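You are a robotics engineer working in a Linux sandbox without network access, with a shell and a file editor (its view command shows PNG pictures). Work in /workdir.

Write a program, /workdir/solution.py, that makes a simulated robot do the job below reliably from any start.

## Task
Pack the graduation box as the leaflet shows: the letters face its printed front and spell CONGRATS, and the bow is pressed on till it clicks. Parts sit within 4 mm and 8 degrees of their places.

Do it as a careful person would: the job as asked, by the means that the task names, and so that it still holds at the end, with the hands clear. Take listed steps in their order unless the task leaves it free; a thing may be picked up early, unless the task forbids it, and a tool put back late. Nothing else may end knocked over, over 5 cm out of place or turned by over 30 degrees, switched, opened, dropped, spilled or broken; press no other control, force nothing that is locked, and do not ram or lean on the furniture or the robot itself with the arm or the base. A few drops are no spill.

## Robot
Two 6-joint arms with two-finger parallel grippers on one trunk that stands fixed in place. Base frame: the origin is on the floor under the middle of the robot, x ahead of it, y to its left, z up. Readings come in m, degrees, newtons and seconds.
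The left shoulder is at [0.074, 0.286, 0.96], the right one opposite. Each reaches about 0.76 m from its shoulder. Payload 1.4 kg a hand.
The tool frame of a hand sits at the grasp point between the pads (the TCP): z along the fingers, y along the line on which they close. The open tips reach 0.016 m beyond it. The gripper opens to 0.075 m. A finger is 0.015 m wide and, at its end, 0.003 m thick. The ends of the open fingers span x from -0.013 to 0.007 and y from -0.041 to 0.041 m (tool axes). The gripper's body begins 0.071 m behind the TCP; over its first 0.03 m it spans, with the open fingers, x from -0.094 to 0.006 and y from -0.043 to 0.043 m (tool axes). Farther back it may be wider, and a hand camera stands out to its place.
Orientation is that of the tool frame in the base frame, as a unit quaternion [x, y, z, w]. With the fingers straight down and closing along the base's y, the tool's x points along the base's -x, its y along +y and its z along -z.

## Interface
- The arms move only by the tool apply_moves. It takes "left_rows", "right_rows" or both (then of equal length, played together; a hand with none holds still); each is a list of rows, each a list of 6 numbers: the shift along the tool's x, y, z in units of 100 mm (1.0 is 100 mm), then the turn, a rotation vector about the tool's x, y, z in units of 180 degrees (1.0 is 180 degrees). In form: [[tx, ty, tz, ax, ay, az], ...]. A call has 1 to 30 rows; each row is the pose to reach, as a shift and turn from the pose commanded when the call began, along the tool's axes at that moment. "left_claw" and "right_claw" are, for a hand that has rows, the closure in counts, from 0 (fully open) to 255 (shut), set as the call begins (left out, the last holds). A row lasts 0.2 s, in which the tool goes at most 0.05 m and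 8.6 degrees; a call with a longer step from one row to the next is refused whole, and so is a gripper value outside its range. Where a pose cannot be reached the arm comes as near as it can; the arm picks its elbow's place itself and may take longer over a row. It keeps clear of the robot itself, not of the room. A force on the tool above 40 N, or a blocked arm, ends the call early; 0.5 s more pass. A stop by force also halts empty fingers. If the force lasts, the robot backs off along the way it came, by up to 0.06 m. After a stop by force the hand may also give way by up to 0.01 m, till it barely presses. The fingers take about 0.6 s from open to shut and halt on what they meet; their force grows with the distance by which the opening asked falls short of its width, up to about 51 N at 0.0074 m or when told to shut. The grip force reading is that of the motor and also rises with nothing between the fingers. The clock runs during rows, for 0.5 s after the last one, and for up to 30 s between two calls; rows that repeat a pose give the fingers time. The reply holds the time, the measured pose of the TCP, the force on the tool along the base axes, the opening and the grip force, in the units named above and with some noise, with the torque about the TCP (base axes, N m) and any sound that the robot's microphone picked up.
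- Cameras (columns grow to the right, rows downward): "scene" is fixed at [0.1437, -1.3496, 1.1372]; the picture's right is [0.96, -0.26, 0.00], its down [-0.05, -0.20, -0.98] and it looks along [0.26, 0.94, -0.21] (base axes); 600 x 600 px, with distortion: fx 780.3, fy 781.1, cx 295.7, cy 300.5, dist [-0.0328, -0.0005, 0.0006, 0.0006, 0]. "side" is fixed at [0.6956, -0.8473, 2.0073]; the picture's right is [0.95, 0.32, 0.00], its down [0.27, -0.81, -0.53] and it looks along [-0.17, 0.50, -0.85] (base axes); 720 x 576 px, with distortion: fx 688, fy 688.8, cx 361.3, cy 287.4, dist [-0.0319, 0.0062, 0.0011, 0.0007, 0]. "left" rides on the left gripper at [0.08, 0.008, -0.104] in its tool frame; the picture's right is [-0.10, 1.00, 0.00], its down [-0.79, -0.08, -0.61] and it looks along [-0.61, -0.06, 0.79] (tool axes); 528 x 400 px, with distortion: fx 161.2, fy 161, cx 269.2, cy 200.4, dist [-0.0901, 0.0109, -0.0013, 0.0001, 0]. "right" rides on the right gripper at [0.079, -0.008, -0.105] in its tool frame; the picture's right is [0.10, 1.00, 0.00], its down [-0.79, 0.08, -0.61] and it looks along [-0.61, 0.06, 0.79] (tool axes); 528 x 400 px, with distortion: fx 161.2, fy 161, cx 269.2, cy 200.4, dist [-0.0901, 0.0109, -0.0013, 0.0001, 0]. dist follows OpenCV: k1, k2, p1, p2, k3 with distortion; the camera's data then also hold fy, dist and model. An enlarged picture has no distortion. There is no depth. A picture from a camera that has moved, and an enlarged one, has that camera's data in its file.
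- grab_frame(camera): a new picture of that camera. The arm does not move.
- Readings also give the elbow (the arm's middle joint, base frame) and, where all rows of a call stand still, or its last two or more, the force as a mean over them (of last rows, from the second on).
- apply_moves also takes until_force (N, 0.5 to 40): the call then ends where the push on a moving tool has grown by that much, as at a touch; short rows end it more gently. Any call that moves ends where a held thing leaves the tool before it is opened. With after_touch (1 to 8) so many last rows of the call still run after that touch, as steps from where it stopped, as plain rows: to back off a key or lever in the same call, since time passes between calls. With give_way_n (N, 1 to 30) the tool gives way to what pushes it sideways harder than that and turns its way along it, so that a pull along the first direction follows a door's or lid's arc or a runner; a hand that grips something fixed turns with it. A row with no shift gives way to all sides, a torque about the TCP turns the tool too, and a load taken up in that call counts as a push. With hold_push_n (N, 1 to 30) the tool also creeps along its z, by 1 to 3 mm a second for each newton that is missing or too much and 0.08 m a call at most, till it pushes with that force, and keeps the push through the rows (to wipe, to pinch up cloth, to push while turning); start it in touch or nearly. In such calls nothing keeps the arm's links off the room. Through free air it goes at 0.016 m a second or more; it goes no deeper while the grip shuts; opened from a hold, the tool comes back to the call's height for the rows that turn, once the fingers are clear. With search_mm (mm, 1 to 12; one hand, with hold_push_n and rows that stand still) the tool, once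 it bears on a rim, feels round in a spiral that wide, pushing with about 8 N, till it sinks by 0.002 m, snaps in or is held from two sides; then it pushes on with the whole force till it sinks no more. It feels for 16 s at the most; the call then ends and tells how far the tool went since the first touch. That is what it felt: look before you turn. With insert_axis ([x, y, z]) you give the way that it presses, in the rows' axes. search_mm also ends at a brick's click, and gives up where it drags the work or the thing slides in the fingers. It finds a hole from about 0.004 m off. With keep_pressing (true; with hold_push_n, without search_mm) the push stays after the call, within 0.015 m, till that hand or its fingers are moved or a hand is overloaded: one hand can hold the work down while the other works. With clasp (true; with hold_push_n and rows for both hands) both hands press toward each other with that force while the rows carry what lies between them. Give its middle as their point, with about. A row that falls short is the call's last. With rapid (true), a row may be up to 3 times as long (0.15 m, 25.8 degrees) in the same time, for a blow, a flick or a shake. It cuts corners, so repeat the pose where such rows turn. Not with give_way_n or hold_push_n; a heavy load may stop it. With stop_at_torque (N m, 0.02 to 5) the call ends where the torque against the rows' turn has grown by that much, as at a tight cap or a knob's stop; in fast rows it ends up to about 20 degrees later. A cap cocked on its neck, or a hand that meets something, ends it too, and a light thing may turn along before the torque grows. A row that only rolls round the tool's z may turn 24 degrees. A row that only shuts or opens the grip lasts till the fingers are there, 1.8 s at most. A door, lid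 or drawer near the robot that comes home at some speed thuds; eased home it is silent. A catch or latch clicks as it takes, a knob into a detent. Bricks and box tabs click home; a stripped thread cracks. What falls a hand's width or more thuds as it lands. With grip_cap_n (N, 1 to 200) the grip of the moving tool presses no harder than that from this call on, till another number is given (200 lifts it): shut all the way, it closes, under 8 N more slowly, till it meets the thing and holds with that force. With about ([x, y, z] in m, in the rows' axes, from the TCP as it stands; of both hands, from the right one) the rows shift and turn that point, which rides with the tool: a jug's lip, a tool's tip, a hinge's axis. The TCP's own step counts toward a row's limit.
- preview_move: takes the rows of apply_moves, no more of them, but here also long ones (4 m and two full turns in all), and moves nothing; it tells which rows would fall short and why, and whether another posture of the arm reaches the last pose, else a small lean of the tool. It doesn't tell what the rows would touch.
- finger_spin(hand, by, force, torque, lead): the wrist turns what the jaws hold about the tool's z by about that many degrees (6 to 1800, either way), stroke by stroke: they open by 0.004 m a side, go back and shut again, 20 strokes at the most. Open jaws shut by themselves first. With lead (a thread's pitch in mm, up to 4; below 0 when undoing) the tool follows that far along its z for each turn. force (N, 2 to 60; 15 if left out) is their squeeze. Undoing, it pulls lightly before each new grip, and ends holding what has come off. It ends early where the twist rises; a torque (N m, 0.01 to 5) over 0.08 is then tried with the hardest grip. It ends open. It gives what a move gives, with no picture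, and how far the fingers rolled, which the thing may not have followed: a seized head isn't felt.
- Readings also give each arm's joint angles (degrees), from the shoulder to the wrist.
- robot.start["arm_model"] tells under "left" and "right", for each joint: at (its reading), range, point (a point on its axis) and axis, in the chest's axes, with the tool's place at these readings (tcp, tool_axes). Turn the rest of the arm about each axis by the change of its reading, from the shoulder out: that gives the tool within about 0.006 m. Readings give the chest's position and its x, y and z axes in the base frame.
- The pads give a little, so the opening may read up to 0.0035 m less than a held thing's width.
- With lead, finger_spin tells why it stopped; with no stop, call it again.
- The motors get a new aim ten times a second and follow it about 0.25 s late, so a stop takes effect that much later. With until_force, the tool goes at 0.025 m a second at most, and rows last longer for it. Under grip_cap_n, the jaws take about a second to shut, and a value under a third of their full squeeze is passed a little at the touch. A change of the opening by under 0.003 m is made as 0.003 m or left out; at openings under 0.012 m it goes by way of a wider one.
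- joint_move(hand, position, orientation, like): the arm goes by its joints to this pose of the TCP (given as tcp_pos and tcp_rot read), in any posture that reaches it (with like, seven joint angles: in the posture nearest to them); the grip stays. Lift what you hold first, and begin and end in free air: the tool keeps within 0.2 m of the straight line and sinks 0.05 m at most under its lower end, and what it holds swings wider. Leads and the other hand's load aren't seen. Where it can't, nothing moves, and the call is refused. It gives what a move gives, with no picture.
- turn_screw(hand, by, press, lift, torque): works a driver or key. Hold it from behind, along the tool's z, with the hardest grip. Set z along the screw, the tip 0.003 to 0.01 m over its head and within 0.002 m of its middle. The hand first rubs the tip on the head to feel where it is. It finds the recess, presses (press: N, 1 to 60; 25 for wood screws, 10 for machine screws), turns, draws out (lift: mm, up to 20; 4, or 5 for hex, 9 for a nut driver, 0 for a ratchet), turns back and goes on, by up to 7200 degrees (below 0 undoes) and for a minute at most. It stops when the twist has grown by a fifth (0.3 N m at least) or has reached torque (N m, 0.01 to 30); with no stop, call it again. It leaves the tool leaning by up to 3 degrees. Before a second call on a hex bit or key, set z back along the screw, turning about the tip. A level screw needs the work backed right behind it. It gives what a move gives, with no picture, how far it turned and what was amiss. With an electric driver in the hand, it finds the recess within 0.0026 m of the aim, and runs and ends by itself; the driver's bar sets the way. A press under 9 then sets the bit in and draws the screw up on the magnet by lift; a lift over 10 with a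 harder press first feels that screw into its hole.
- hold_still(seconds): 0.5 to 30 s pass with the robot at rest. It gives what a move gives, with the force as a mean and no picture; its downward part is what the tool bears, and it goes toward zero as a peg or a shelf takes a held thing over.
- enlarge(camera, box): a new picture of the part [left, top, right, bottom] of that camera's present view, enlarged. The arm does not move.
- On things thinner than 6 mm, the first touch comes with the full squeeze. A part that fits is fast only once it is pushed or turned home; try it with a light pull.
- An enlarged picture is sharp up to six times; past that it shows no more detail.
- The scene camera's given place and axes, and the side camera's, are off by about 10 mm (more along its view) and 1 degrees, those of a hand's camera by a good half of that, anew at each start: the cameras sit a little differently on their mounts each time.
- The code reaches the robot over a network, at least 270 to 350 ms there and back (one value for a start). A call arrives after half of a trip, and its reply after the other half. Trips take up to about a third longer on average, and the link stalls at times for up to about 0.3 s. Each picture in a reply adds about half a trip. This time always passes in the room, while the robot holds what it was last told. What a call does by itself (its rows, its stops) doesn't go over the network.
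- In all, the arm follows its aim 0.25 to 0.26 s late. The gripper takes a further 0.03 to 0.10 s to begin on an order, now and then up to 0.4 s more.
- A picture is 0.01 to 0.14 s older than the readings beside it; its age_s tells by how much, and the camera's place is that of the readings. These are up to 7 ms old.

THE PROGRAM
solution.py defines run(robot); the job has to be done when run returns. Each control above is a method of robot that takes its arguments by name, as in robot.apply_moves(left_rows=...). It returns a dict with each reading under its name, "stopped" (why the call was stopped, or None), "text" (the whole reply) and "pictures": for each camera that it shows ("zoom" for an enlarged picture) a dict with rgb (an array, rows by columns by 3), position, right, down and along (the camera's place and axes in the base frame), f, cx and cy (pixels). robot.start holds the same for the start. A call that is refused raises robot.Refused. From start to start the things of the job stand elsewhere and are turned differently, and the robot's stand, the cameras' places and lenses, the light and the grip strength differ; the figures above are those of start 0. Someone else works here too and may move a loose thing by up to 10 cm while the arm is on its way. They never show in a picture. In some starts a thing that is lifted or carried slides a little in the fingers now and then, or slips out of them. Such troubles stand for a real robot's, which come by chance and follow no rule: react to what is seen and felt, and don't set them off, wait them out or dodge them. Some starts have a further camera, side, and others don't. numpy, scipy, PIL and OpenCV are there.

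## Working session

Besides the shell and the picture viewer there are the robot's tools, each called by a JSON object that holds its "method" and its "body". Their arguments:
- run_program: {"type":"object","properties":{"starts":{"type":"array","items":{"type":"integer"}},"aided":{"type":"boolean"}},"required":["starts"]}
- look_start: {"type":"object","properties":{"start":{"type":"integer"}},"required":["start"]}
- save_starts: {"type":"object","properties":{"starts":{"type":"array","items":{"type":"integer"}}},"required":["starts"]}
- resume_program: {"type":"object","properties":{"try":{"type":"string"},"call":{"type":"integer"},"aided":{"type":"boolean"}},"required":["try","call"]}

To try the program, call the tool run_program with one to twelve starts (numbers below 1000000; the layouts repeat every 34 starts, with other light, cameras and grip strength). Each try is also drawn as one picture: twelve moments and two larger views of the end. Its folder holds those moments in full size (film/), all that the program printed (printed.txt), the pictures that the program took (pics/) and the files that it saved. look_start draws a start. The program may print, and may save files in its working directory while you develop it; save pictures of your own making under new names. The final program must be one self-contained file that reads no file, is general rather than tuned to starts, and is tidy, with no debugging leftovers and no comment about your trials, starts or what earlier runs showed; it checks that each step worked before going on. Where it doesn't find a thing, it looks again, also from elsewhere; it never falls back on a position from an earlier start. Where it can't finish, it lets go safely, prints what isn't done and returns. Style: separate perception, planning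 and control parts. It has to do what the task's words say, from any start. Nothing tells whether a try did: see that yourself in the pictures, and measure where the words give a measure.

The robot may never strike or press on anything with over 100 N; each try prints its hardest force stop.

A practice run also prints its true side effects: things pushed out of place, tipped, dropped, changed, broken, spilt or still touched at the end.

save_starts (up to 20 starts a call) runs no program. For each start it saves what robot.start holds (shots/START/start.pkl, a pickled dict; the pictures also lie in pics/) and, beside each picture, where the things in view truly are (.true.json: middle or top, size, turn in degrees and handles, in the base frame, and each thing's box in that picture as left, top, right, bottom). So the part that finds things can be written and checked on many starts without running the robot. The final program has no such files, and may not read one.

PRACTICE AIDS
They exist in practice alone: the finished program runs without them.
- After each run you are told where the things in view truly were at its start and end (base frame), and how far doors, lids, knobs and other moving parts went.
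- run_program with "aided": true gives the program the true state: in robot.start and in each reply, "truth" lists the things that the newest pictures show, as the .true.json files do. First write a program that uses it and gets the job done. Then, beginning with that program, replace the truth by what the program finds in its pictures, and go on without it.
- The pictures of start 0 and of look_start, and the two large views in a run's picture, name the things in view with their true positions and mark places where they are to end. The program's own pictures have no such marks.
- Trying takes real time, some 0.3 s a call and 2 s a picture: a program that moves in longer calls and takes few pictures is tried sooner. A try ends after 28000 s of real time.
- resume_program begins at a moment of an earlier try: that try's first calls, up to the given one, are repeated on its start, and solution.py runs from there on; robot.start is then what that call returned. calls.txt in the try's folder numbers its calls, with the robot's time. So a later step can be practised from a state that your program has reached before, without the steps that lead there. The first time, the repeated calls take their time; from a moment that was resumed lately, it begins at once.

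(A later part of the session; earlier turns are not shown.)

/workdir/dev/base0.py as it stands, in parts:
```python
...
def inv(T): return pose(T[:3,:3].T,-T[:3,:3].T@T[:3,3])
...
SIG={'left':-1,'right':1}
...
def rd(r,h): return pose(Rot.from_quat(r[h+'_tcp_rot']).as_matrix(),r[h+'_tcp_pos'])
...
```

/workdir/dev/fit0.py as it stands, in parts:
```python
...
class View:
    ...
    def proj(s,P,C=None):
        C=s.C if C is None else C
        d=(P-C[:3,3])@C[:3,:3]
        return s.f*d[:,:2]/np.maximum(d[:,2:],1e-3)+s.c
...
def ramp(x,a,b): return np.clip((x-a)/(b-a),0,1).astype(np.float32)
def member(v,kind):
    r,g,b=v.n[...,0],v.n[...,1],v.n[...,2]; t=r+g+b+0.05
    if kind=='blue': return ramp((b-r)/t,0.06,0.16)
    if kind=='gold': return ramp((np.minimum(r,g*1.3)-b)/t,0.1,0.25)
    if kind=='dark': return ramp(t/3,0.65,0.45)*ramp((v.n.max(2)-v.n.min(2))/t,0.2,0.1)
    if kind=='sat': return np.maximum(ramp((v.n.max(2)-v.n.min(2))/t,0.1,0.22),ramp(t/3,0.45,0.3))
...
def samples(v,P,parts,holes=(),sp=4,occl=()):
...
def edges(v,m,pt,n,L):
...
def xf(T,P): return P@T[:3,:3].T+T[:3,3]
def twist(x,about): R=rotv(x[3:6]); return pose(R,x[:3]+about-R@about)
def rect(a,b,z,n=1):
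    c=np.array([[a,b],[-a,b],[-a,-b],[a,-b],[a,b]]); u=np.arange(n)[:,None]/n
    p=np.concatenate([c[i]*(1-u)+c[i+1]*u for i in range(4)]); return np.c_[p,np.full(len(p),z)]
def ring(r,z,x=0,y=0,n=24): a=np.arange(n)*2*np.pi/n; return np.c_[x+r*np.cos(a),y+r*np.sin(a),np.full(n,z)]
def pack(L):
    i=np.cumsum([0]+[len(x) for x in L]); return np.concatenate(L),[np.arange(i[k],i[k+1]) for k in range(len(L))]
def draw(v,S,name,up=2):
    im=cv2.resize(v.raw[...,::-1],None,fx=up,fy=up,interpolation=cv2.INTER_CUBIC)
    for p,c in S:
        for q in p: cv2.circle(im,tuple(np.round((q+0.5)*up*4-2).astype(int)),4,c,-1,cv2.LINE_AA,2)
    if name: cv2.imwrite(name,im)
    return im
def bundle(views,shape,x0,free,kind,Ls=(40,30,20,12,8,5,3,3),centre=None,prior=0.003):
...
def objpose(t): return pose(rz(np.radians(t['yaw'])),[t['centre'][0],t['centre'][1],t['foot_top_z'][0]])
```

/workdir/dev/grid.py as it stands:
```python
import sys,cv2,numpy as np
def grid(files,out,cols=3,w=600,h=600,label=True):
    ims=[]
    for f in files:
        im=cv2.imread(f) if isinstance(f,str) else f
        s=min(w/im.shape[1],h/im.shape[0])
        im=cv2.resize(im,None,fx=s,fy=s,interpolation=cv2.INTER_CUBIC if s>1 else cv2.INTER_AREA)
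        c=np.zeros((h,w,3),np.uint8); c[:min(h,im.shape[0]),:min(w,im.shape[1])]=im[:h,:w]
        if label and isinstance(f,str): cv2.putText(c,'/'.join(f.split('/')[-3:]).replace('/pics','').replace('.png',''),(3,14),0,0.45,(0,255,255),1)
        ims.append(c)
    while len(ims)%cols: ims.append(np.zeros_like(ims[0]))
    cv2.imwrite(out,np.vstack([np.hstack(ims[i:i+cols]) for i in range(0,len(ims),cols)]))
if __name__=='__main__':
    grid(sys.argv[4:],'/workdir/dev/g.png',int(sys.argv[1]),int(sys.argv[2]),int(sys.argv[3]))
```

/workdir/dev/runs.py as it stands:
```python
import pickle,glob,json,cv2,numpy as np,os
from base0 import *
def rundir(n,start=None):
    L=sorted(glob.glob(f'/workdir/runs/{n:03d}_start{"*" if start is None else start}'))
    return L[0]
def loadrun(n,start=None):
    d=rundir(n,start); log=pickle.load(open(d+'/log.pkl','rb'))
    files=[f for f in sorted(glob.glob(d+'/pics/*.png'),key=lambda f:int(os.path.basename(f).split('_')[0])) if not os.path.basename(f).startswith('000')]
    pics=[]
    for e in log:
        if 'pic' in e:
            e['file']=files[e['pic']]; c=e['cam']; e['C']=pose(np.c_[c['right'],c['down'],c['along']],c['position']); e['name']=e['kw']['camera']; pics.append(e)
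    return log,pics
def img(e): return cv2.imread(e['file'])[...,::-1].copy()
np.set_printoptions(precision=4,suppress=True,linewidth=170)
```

```bash
cd /workdir/dev; cat > g4.py <<'EOF'
from fit0 import *
from grid import grid
log,pics=loadrun(7,12); tr=log[0]['rep']['truth']; TI=objpose(tr[1])
def ins(x):
    L,W,H,th,px,py,r,Wb,tl,tw,tH,Lb,px2,Wm=x
    G=[np.r_[rect(L,W,H,8),rect(L,Wm,H-th,8)],np.r_[rect(tl,tw,H),rect(tl,tw,tH)]]
    for s in(1,-1): G.append(np.array([[a*l,s*y,z] for a in np.linspace(-1,1,8) for l,y,z in((L,Wm,H-th),(Lb,Wb,0.0),(Lb,Wb-0.002,0.0),(L,Wm-0.002,H-th))]))
    for i in(-px2,-px,px,px2):
        for j in(-.5,.5): G+=[ring(r,H,i,j*py),ring(r,H-th,i,j*py)]
    P,I=pack(G)
    return xf(TI,P),I[:4],[(I[k],I[k+1]) for k in range(4,20,2)],[I[1]]
log6,p6=loadrun(6)
V=[View(pics[i]) for i in range(20,33)]+[View(p6[i]) for i in (1,10,11,12,13,14,15)]
x,ims=bundle(V,ins,np.array([129,69.4667,12.3528,2.2586,30.79,67.5095,21.9991,65.9863,13,6,34,126,92.4,69.4])*1e-3,[1,2,3,4,5,6,7,11,12,13],'gold',Ls=(30,20,12,8,5,3,3,3))
print(x*1e3); print([round(float(np.median(abs(v.res))),2) for v in V]); grid([ims[i] for i in(13,9,14,19)],'g2.png',2,950,720)
F=[e['file'] for e in pics[66:]]; grid(F[:7]+F[7:9],'g1.png',3,600,500)
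EOF
python3 g4.py
```

```text
[129.      69.4441  12.972    2.2565  30.7962  67.5271  22.0229  65.0796  13.       6.      34.     124.2951  92.3787  69.257 ]
[0.16, 0.11, 0.1, 0.11, 0.11, 0.13, 0.17, 0.18, 0.11, 0.13, 0.11, 0.2, 0.24, 0.11, 0.14, 0.17, 0.14, 0.16, 0.18, 0.14]
```

View /workdir/dev/g2.png

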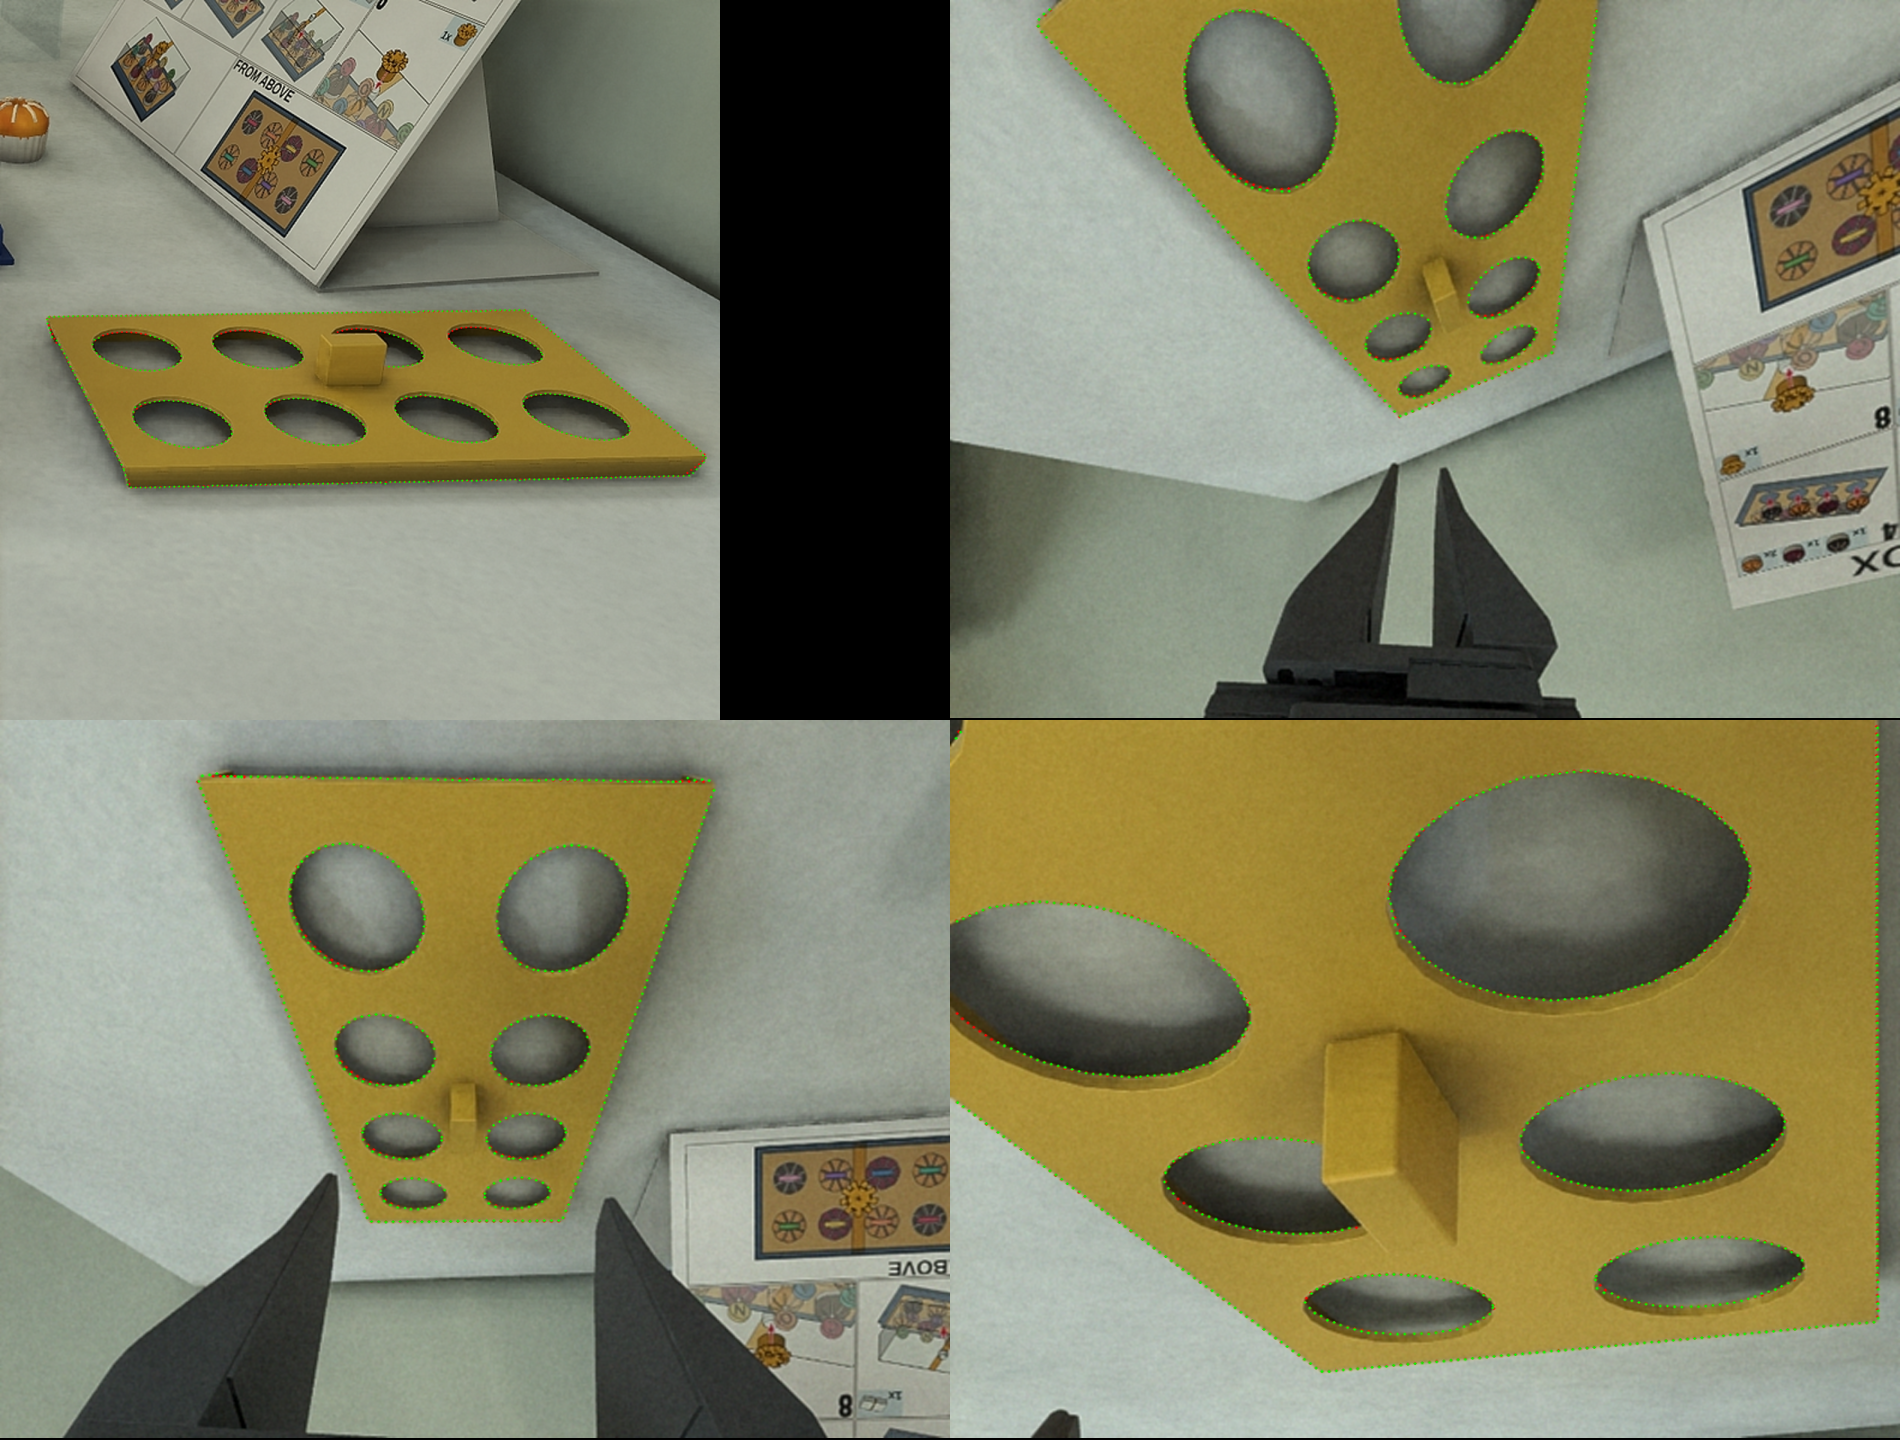

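View /workdir/dev/g1.png

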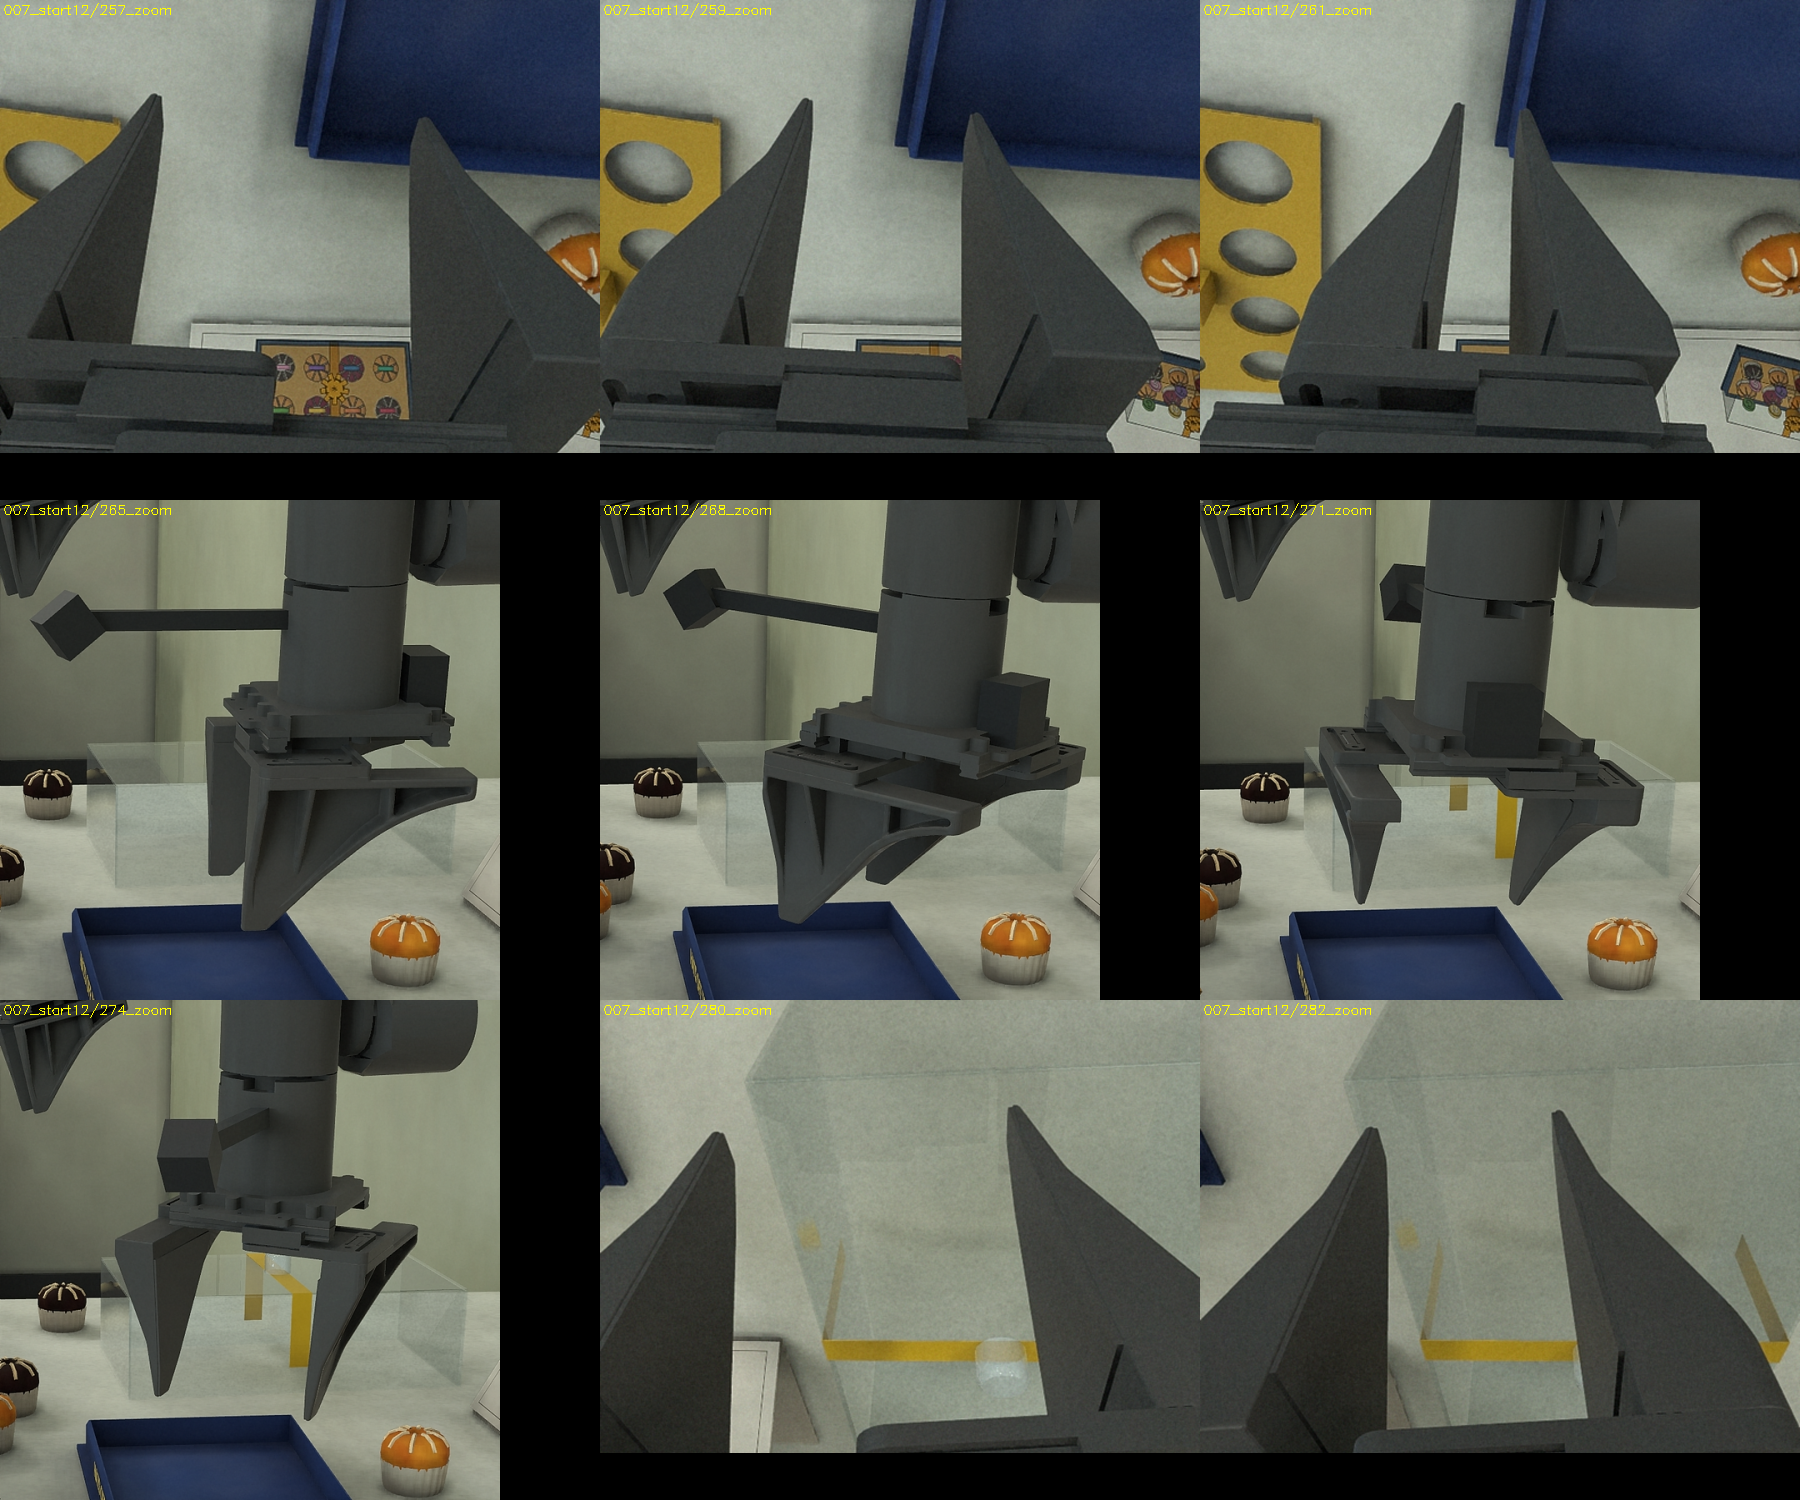

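```bash
cd /workdir/dev; cat > g5.py <<'EOF'
from fit0 import *
from grid import grid
Z=np.array([16,14,8,0,-10,-25,-42])*1e-3
# per section: x back, x front, y inner back, y inner front, y outer back, y outer front
S0=np.array([[3,-7,0,0,2,2],[4,-9,0,0,3,3],[4.5,-13,0,0,4,3.5],[5,-18,.3,.3,6,4],[5,-24,.6,.6,10,5],[5.5,-35,1,1,16,6],[6,-52,2,2,21,8]])*1e-3
def fingers(S,gap):
    G=[]
    for s in(1,-1):
        sec=[np.array([[a[0],s*(gap/2+a[2]),z],[a[1],s*(gap/2+a[3]),z],[a[0],s*(gap/2+a[4]),z],[a[1],s*(gap/2+a[5]),z]]) for a,z in zip(S,Z)]
        G+=[np.r_[sec[i],sec[i+1]] for i in range(len(Z)-1)]
    return pack(G)
V=[];groups={}
for st in (12,13):
    log,pics=loadrun(7,st)
    for k,e in enumerate(pics):
        own=e['name'] in SIG
        if own and not(k>=66 or k%5==2): continue
        h=e['name'] if own else 'right'
        v=View(e); v.gap=e['last'][h+'_finger_gap']; v.key=(st,h) if own else (st,k); v.own=own
        if not own and st==13: continue
        groups.setdefault(v.key,inv(rd(e['last'],h))@v.C); v.m=member(v,'dark'); V.append(v)
        if not own: v.m=ramp(v.n.mean(2),0.6,0.42)*ramp((v.n.max(2)-v.n.min(2))/(v.n.sum(2)+.05),0.2,0.1)
keys=list(groups); X={k:np.zeros(6) for k in keys}; S=S0.copy()
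def cam(k,x): return twist(x,np.zeros(3))@groups[k]
for L in(40,30,20,12,8,5,4,3,3,3):
    data=[]
    for v in V:
        v.C=cam(v.key,X[v.key]); P,parts=fingers(S,v.gap); a,b,w,pt,n=samples(v,P,parts,(),3)
        ok=(P[a,2]*(1-w)+P[b,2]*w)>-0.04; a,b,w,pt,n=[x[ok] for x in(a,b,w,pt,n)]
        e,ok=edges(v,v.m,pt,n,L); data.append((a[ok],b[ok],w[ok,None],e[ok],n[ok]))
    fr=L<=12
    def res(y):
        SS=y[6*len(keys):].reshape(-1,6) if fr else S; R=[]; PP={}
        for v,(a,b,w,e,n) in zip(V,data):
            i=keys.index(v.key); P=PP.setdefault(v.gap,None)
            if P is None: P=PP[v.gap]=fingers(SS,v.gap)[0]
            R.append(np.sum((v.proj(P[a]*(1-w)+P[b]*w,cam(v.key,y[6*i:6*i+6]))-e)*n,1))
        for i,k in enumerate(keys): R.append(y[6*i:6*i+6]/([.01]*3+[.003]*3 if k[1] in SIG else [.02]*3+[.03]*3))
        R.append((SS-S0).ravel()/0.004); R.append((SS[:3,2:4]).ravel()/0.001); R.append([(SS[1,0]-0.004)/1e-4])
        return np.concatenate(R)
    y=np.concatenate([X[k] for k in keys]+([S.ravel()] if fr else []))
    y=least_squares(res,y,loss='soft_l1',f_scale=max(.4,L/8),x_scale=0.01,max_nfev=10).x
    for i,k in enumerate(keys): X[k]=y[6*i:6*i+6]
    if fr: S=y[6*len(keys):].reshape(-1,6)
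print(np.round(S*1e3,2).tolist())
for k in keys: print(k,np.round(X[k][:3]*1e3,1),np.round(np.degrees(X[k][3:]),2), np.round(cam(k,X[k])[:3,3]*1e3,1))
ims=[];rr=[]
for v,(a,b,w,e,n) in zip(V,data):
    v.C=cam(v.key,X[v.key]); P,parts=fingers(S,v.gap); r=np.sum((v.proj(P[a]*(1-w)+P[b]*w)-e)*n,1); rr.append(round(float(np.median(abs(r))),2))
    ims.append(draw(v,[(samples(v,P,parts,(),3)[3],(0,0,255)),(e,(0,255,0))],None))
print(rr); i=[k for k,v in enumerate(V) if not v.own]
grid([ims[k] for k in i+[i[0]-3,i[-1]+2]],'g1.png',3,620,600)
EOF
time python3 g5.py
```

```text
[[3.99, -6.95, 0.05, 0.02, 2.73, 2.88], [4.01, -9.28, -0.02, 0.11, 3.21, 3.14], [4.04, -14.5, -0.11, 0.05, 4.27, 4.2], [4.07, -21.46, 0.08, 0.15, 5.73, 5.67], [4.04, -30.43, 0.74, 0.8, 7.43, 7.26], [4.4, -43.53, 1.68, 1.65, 13.29, 13.31], [4.4, -61.16, 2.71, 3.03, 20.53, 20.67]]
(12, 'right') [ 0.6  2.1 -5. ] [-0.24 -0.74 -0.28] [  81.3   -6.9 -109.7]
(12, 'left') [-5.2  8.1  8.3] [-0.67  0.04 -0.01] [ 74.   14.4 -95.9]
(12, 69) [-10.7  13.8   4.2] [ 1.11 -2.07 -2.72] [ 158.5 -679.7 -234.5]
(12, 70) [ 0.3 12.2  3.7] [-0.32 -2.67 -2.75] [-364.9 -601.9 -233.9]
(12, 71) [8.1 6.6 3.7] [-1.48 -1.87 -2.71] [-683.4 -169.9 -233.3]
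(12, 72) [-17.   -1.2   2.4] [ 1.94 -0.17 -3.26] [ 649.9 -240.4 -230.2]
(13, 'right') [-6.3 10.   0.5] [-0.51 -0.05 -0.61] [  72.8    0.1 -105.4]
(13, 'left') [  9.3  -5.2 -10.7] [0.2  0.04 0.43] [  87.3    3.8 -114.3]
[0.17, 0.21, 0.19, 0.22, 0.12, 0.15, 0.19, 0.17, 0.25, 0.19, 0.2, 0.23, 0.15, 0.12, 0.13, 0.23, 0.1, 0.12, 0.13, 0.09, 0.09, 0.1, 0.15, 0.18, 0.22, 0.17, 0.18, 0.14, 0.13, 0.15, 0.18, 0.16, 0.23, 0.19, 0.14, 0.15, 0.14, 0.14, 0.15, 0.08, 0.11, 0.12]
real	0m29.229s
user	0m40.516s
sys	0m0.482s
```

View /workdir/dev/g1.png

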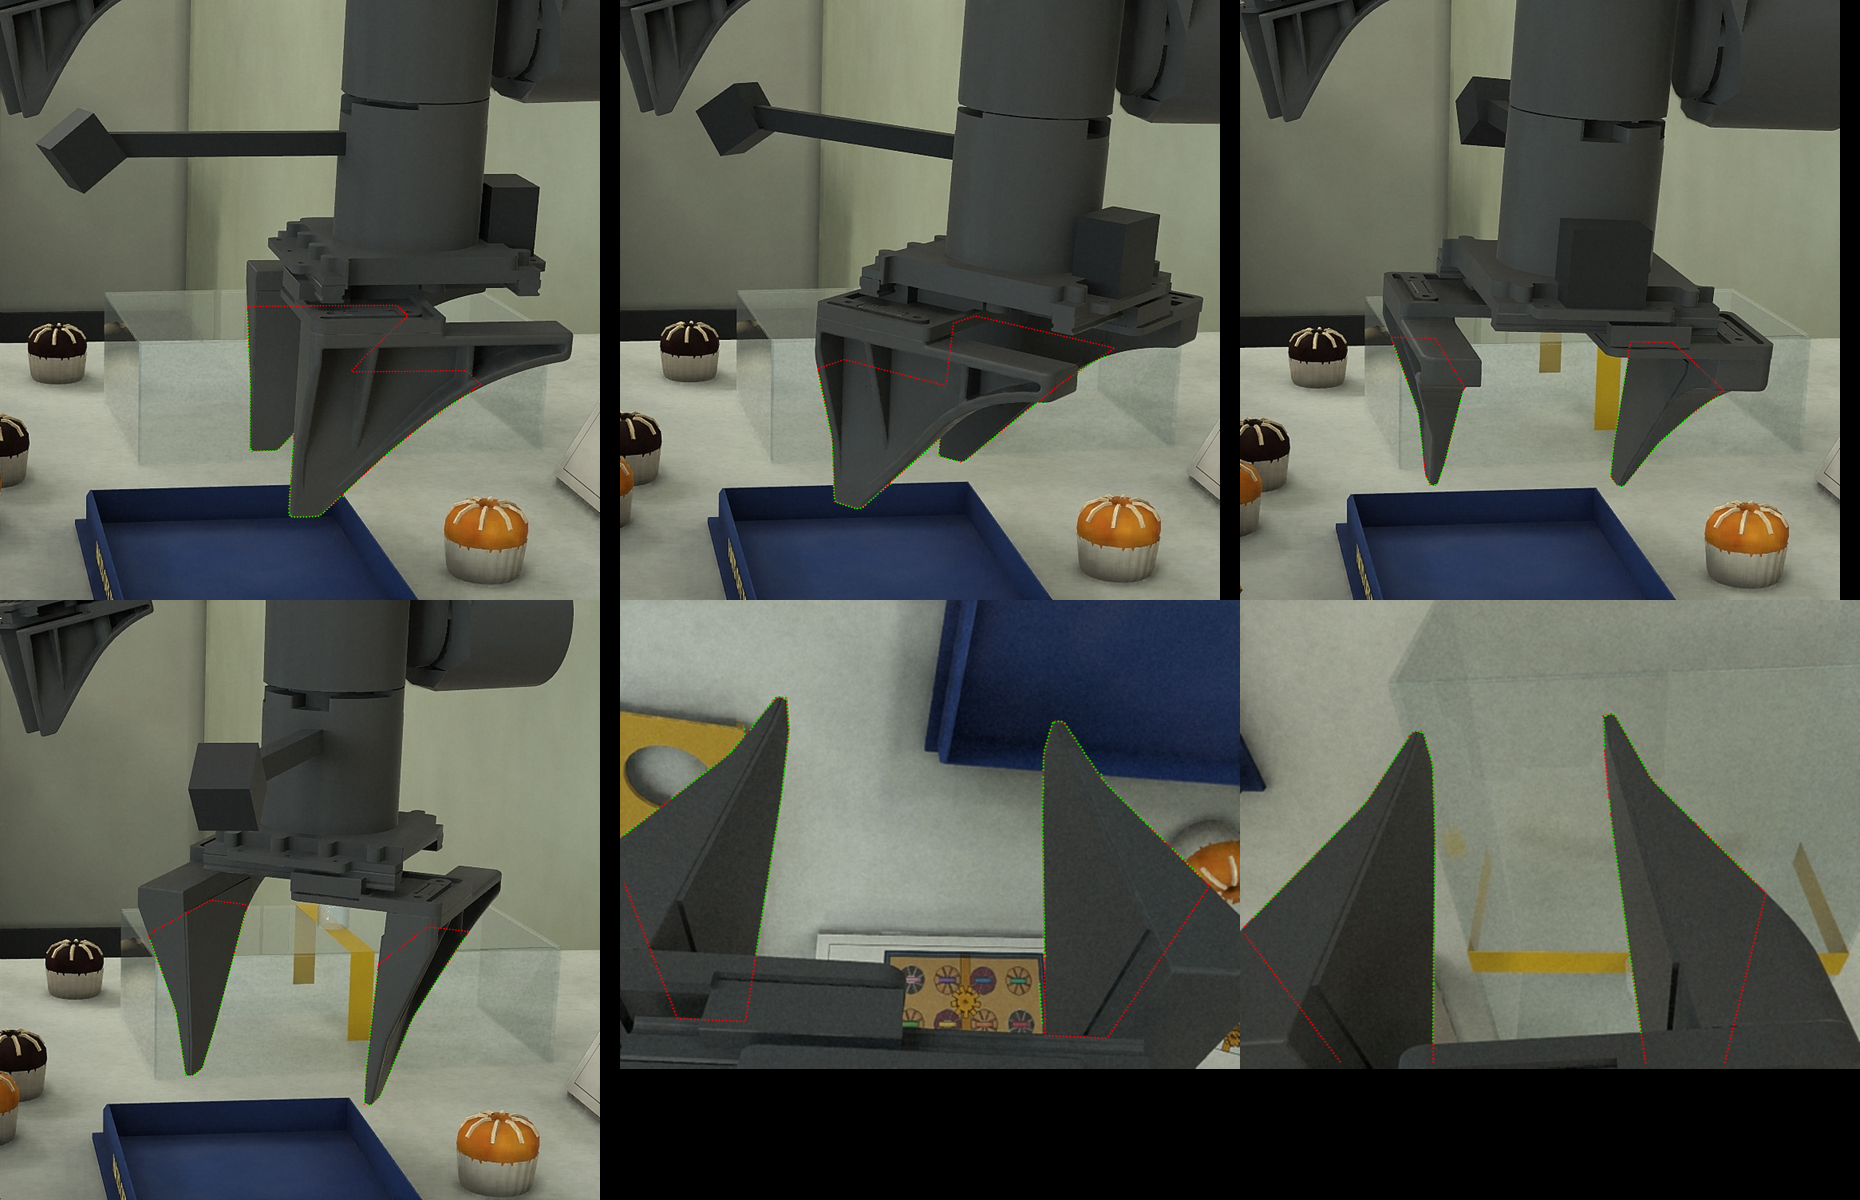

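```bash
cd /workdir; ls; ls dev runs; cat dev/base0.py
```

```text
dev
pics
runs
shots
solution.py
start0
dev:
base0.py
cal.pkl
e1.py
e2.py
fit0.py
g.png
g1.png
g1.py
g2.png
g2.py
g3.py
g4.py
g5.py
grid.py
kin0.py
m_scene0.png
m_scene1.png
m_side0.png
m_side1.png
mont.py
runs.py
tr.py

runs:
002_start0
003_start5
004_start2
004_start5
004_start7
004_start9
005_start0
006_start12
007_start12
007_start13
import numpy as np, cv2, pickle, time
from scipy.spatial.transform import Rotation as Rot
def rotv(v): return cv2.Rodrigues(np.asarray(v,float))[0]
def logR(R): return Rot.from_matrix(R).as_rotvec()
def pose(R=None,p=None):
    T=np.eye(4)
    if R is not None: T[:3,:3]=R
    if p is not None: T[:3,3]=p
    return T
def inv(T): return pose(T[:3,:3].T,-T[:3,:3].T@T[:3,3])
def rz(a): return rotv([0,0,a])
def ry(a): return rotv([0,a,0])
def rx(a): return rotv([a,0,0])
SIG={'left':-1,'right':1}
def base(h): return np.array([0.06,-0.3*SIG[h],0.96])
def fk(h,q):
    s=SIG[h]
    R=rz(s*q[0]); p=base(h)+R@[0.02,0,0]
    R=R@ry(q[1]); p=p+R@[0,0,0.264]
    R=R@ry(q[2]); p=p+R@[-0.06,0,0.245]
    R=R@ry(q[3]); p=p+R@[0,0,0.074]
    R=R@rx(s*(q[4]-np.pi/2))@rz(s*q[5])
    return pose(R,p+R@[0.044,0,0.1663])
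LO=np.radians([-148,-88,2,-88,2,-118]);HI=np.radians([173,118,175,88,178,118])
def ik(h,T):
    s=SIG[h]; R=T[:3,:3]
    w=T[:3,3]-R@[0.044,0,0.1663]-base(h)
    az=np.arctan2(w[1],w[0]); Rl=rz(-az)@R; z=Rl[:,2]
    pit=np.arctan2(z[0],z[2])%(2*np.pi); yaw=-np.arcsin(np.clip(z[1],-1,1))
    M=rx(-yaw)@ry(-pit)@Rl; roll=np.arctan2(M[1,0],M[0,0])
    r=np.hypot(w[0],w[1])-0.02-0.074*np.sin(pit); hh=w[2]-0.074*np.cos(pit)
    d=np.hypot(r,hh); a=0.264; b=np.hypot(.06,.245); off=np.arctan2(.06,.245)
    c=(d*d-a*a-b*b)/(2*a*b)
    if abs(c)>1: return None
    e=np.arccos(c); q2=np.arctan2(r,hh)-np.arctan2(b*np.sin(e),a+b*np.cos(e)); q3=e+off
    q=np.array([s*az,q2,q3,pit-q2-q3,np.pi/2+s*yaw,s*roll])
    return q if np.all(q>=LO) and np.all(q<=HI) else None
def tool(az,tilt,roll=0):
    return rz(np.radians(az))@ry(np.pi-np.radians(tilt))@rz(np.radians(roll))
def azim(h,p): d=np.asarray(p)-base(h); return np.degrees(np.arctan2(d[1],d[0]))
def rd(r,h): return pose(Rot.from_quat(r[h+'_tcp_rot']).as_matrix(),r[h+'_tcp_pos'])
def qq(r,h): return np.radians(np.delete(r[h+'_joint angles'],2))
def interp(A,B,u): return pose(A[:3,:3]@rotv(u*logR(A[:3,:3].T@B[:3,:3])),A[:3,3]+u*(B[:3,3]-A[:3,3]))
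class Bot:
    def __init__(s,robot):
        s.r=robot; s.last=robot.start; s.log=[]; s.cmd={h:rd(robot.start,h) for h in SIG}; s.np=0
        s.log.append(dict(kind='start',rep={k:v for k,v in robot.start.items() if k!='pictures'}))
    def call(s,name,**kw):
        r=getattr(s.r,name)(**kw)
        if 'left_tcp_pos' in r: s.last=r
        e=dict(kind=name,kw=kw,rep={k:v for k,v in r.items() if k!='pictures'},cmd={h:s.cmd[h].copy() for h in SIG},last={k:v for k,v in s.last.items() if k!='pictures'})
        if r.get('pictures'):
            e['pic']=s.np; s.np+=1
            e['cam']={k:v for k,v in list(r['pictures'].values())[0].items() if k!='rgb'}
        s.log.append(e)
        if r.get('stopped'): print('STOPPED',name,r['stopped'])
        return r
    def save(s): pickle.dump(s.log,open('log.pkl','wb'))
    def rows(s,h,Ts,**kw):
        for i in range(0,len(Ts),30):
            C=inv(s.cmd[h]); rows=[]
            for T in Ts[i:i+30]:
                D=C@T; rows.append(list(D[:3,3]/0.1)+list(logR(D[:3,:3])/np.pi))
            s.cmd[h]=T
            r=s.call('apply_moves',**{h+'_rows':[[float(x) for x in w] for w in rows]},**kw)
        return r
    def go(s,h,T,step=0.03,hold=1,**kw):
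        A=s.cmd[h]; n=int(np.ceil(max(1,np.linalg.norm(T[:3,3]-A[:3,3])/step,np.degrees(np.linalg.norm(logR(A[:3,:3].T@T[:3,:3])))/7)))
        return s.rows(h,[interp(A,T,(k+1)/n) for k in range(n)]+[T]*hold,**kw)
    def goj(s,h,T,**kw):
        a=ik(h,s.cmd[h]); b=ik(h,T)
        assert b is not None,('unreachable',T)
        if a is None: a=qq(s.last,h)
        n=1
        while True:
            Ts=[fk(h,a+(b-a)*k/n) for k in range(n+1)]
            if all(np.linalg.norm(A[:3,3]-B[:3,3])<0.035 and np.linalg.norm(logR(A[:3,:3].T@B[:3,:3]))<0.13 for A,B in zip(Ts,Ts[1:])): break
            n+=1
        return s.rows(h,Ts[1:]+[T],**kw)
    def claw(s,h,c,n=2,**kw): return s.rows(h,[s.cmd[h]]*n,**{h+'_claw':c},**kw)
    def zoom(s,cam,box): return s.call('enlarge',camera=cam,box=[int(round(b)) for b in box])['pictures']['zoom']
    def zoom_at(s,cam,p,half):
        c=s.r.start['pictures'][cam]; H,W=c['rgb'].shape[:2]
        C=pose(np.c_[c['right'],c['down'],c['along']],c['position'])
        if cam in SIG: C=rd(s.last,cam)@inv(rd(s.r.start,cam))@C
        d=inv(C)@np.r_[p,1]; x=d[:2]/d[2]; r2=x@x; k=c['dist']; x=x*(1+k[0]*r2+k[1]*r2*r2)
        u=c['f']*x+[c['cx'],c['cy']]; hh=half*c['f']/d[2]; hw=hh*W/H
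        box=[max(0,u[0]-hw),max(0,u[1]-hh),min(W,u[0]+hw),min(H,u[1]+hh)]
        if box[2]-box[0]<10 or box[3]-box[1]<10: return None
        return s.zoom(cam,box)
    def err(s,h):
        M=rd(s.last,h); C=s.cmd[h]
        return np.round((M[:3,3]-C[:3,3])*1e3,1),np.round(np.degrees(logR(M[:3,:3]@C[:3,:3].T)),2)
def things(robot,word): return [t for t in robot.start['truth'] if word in t['name']]
```

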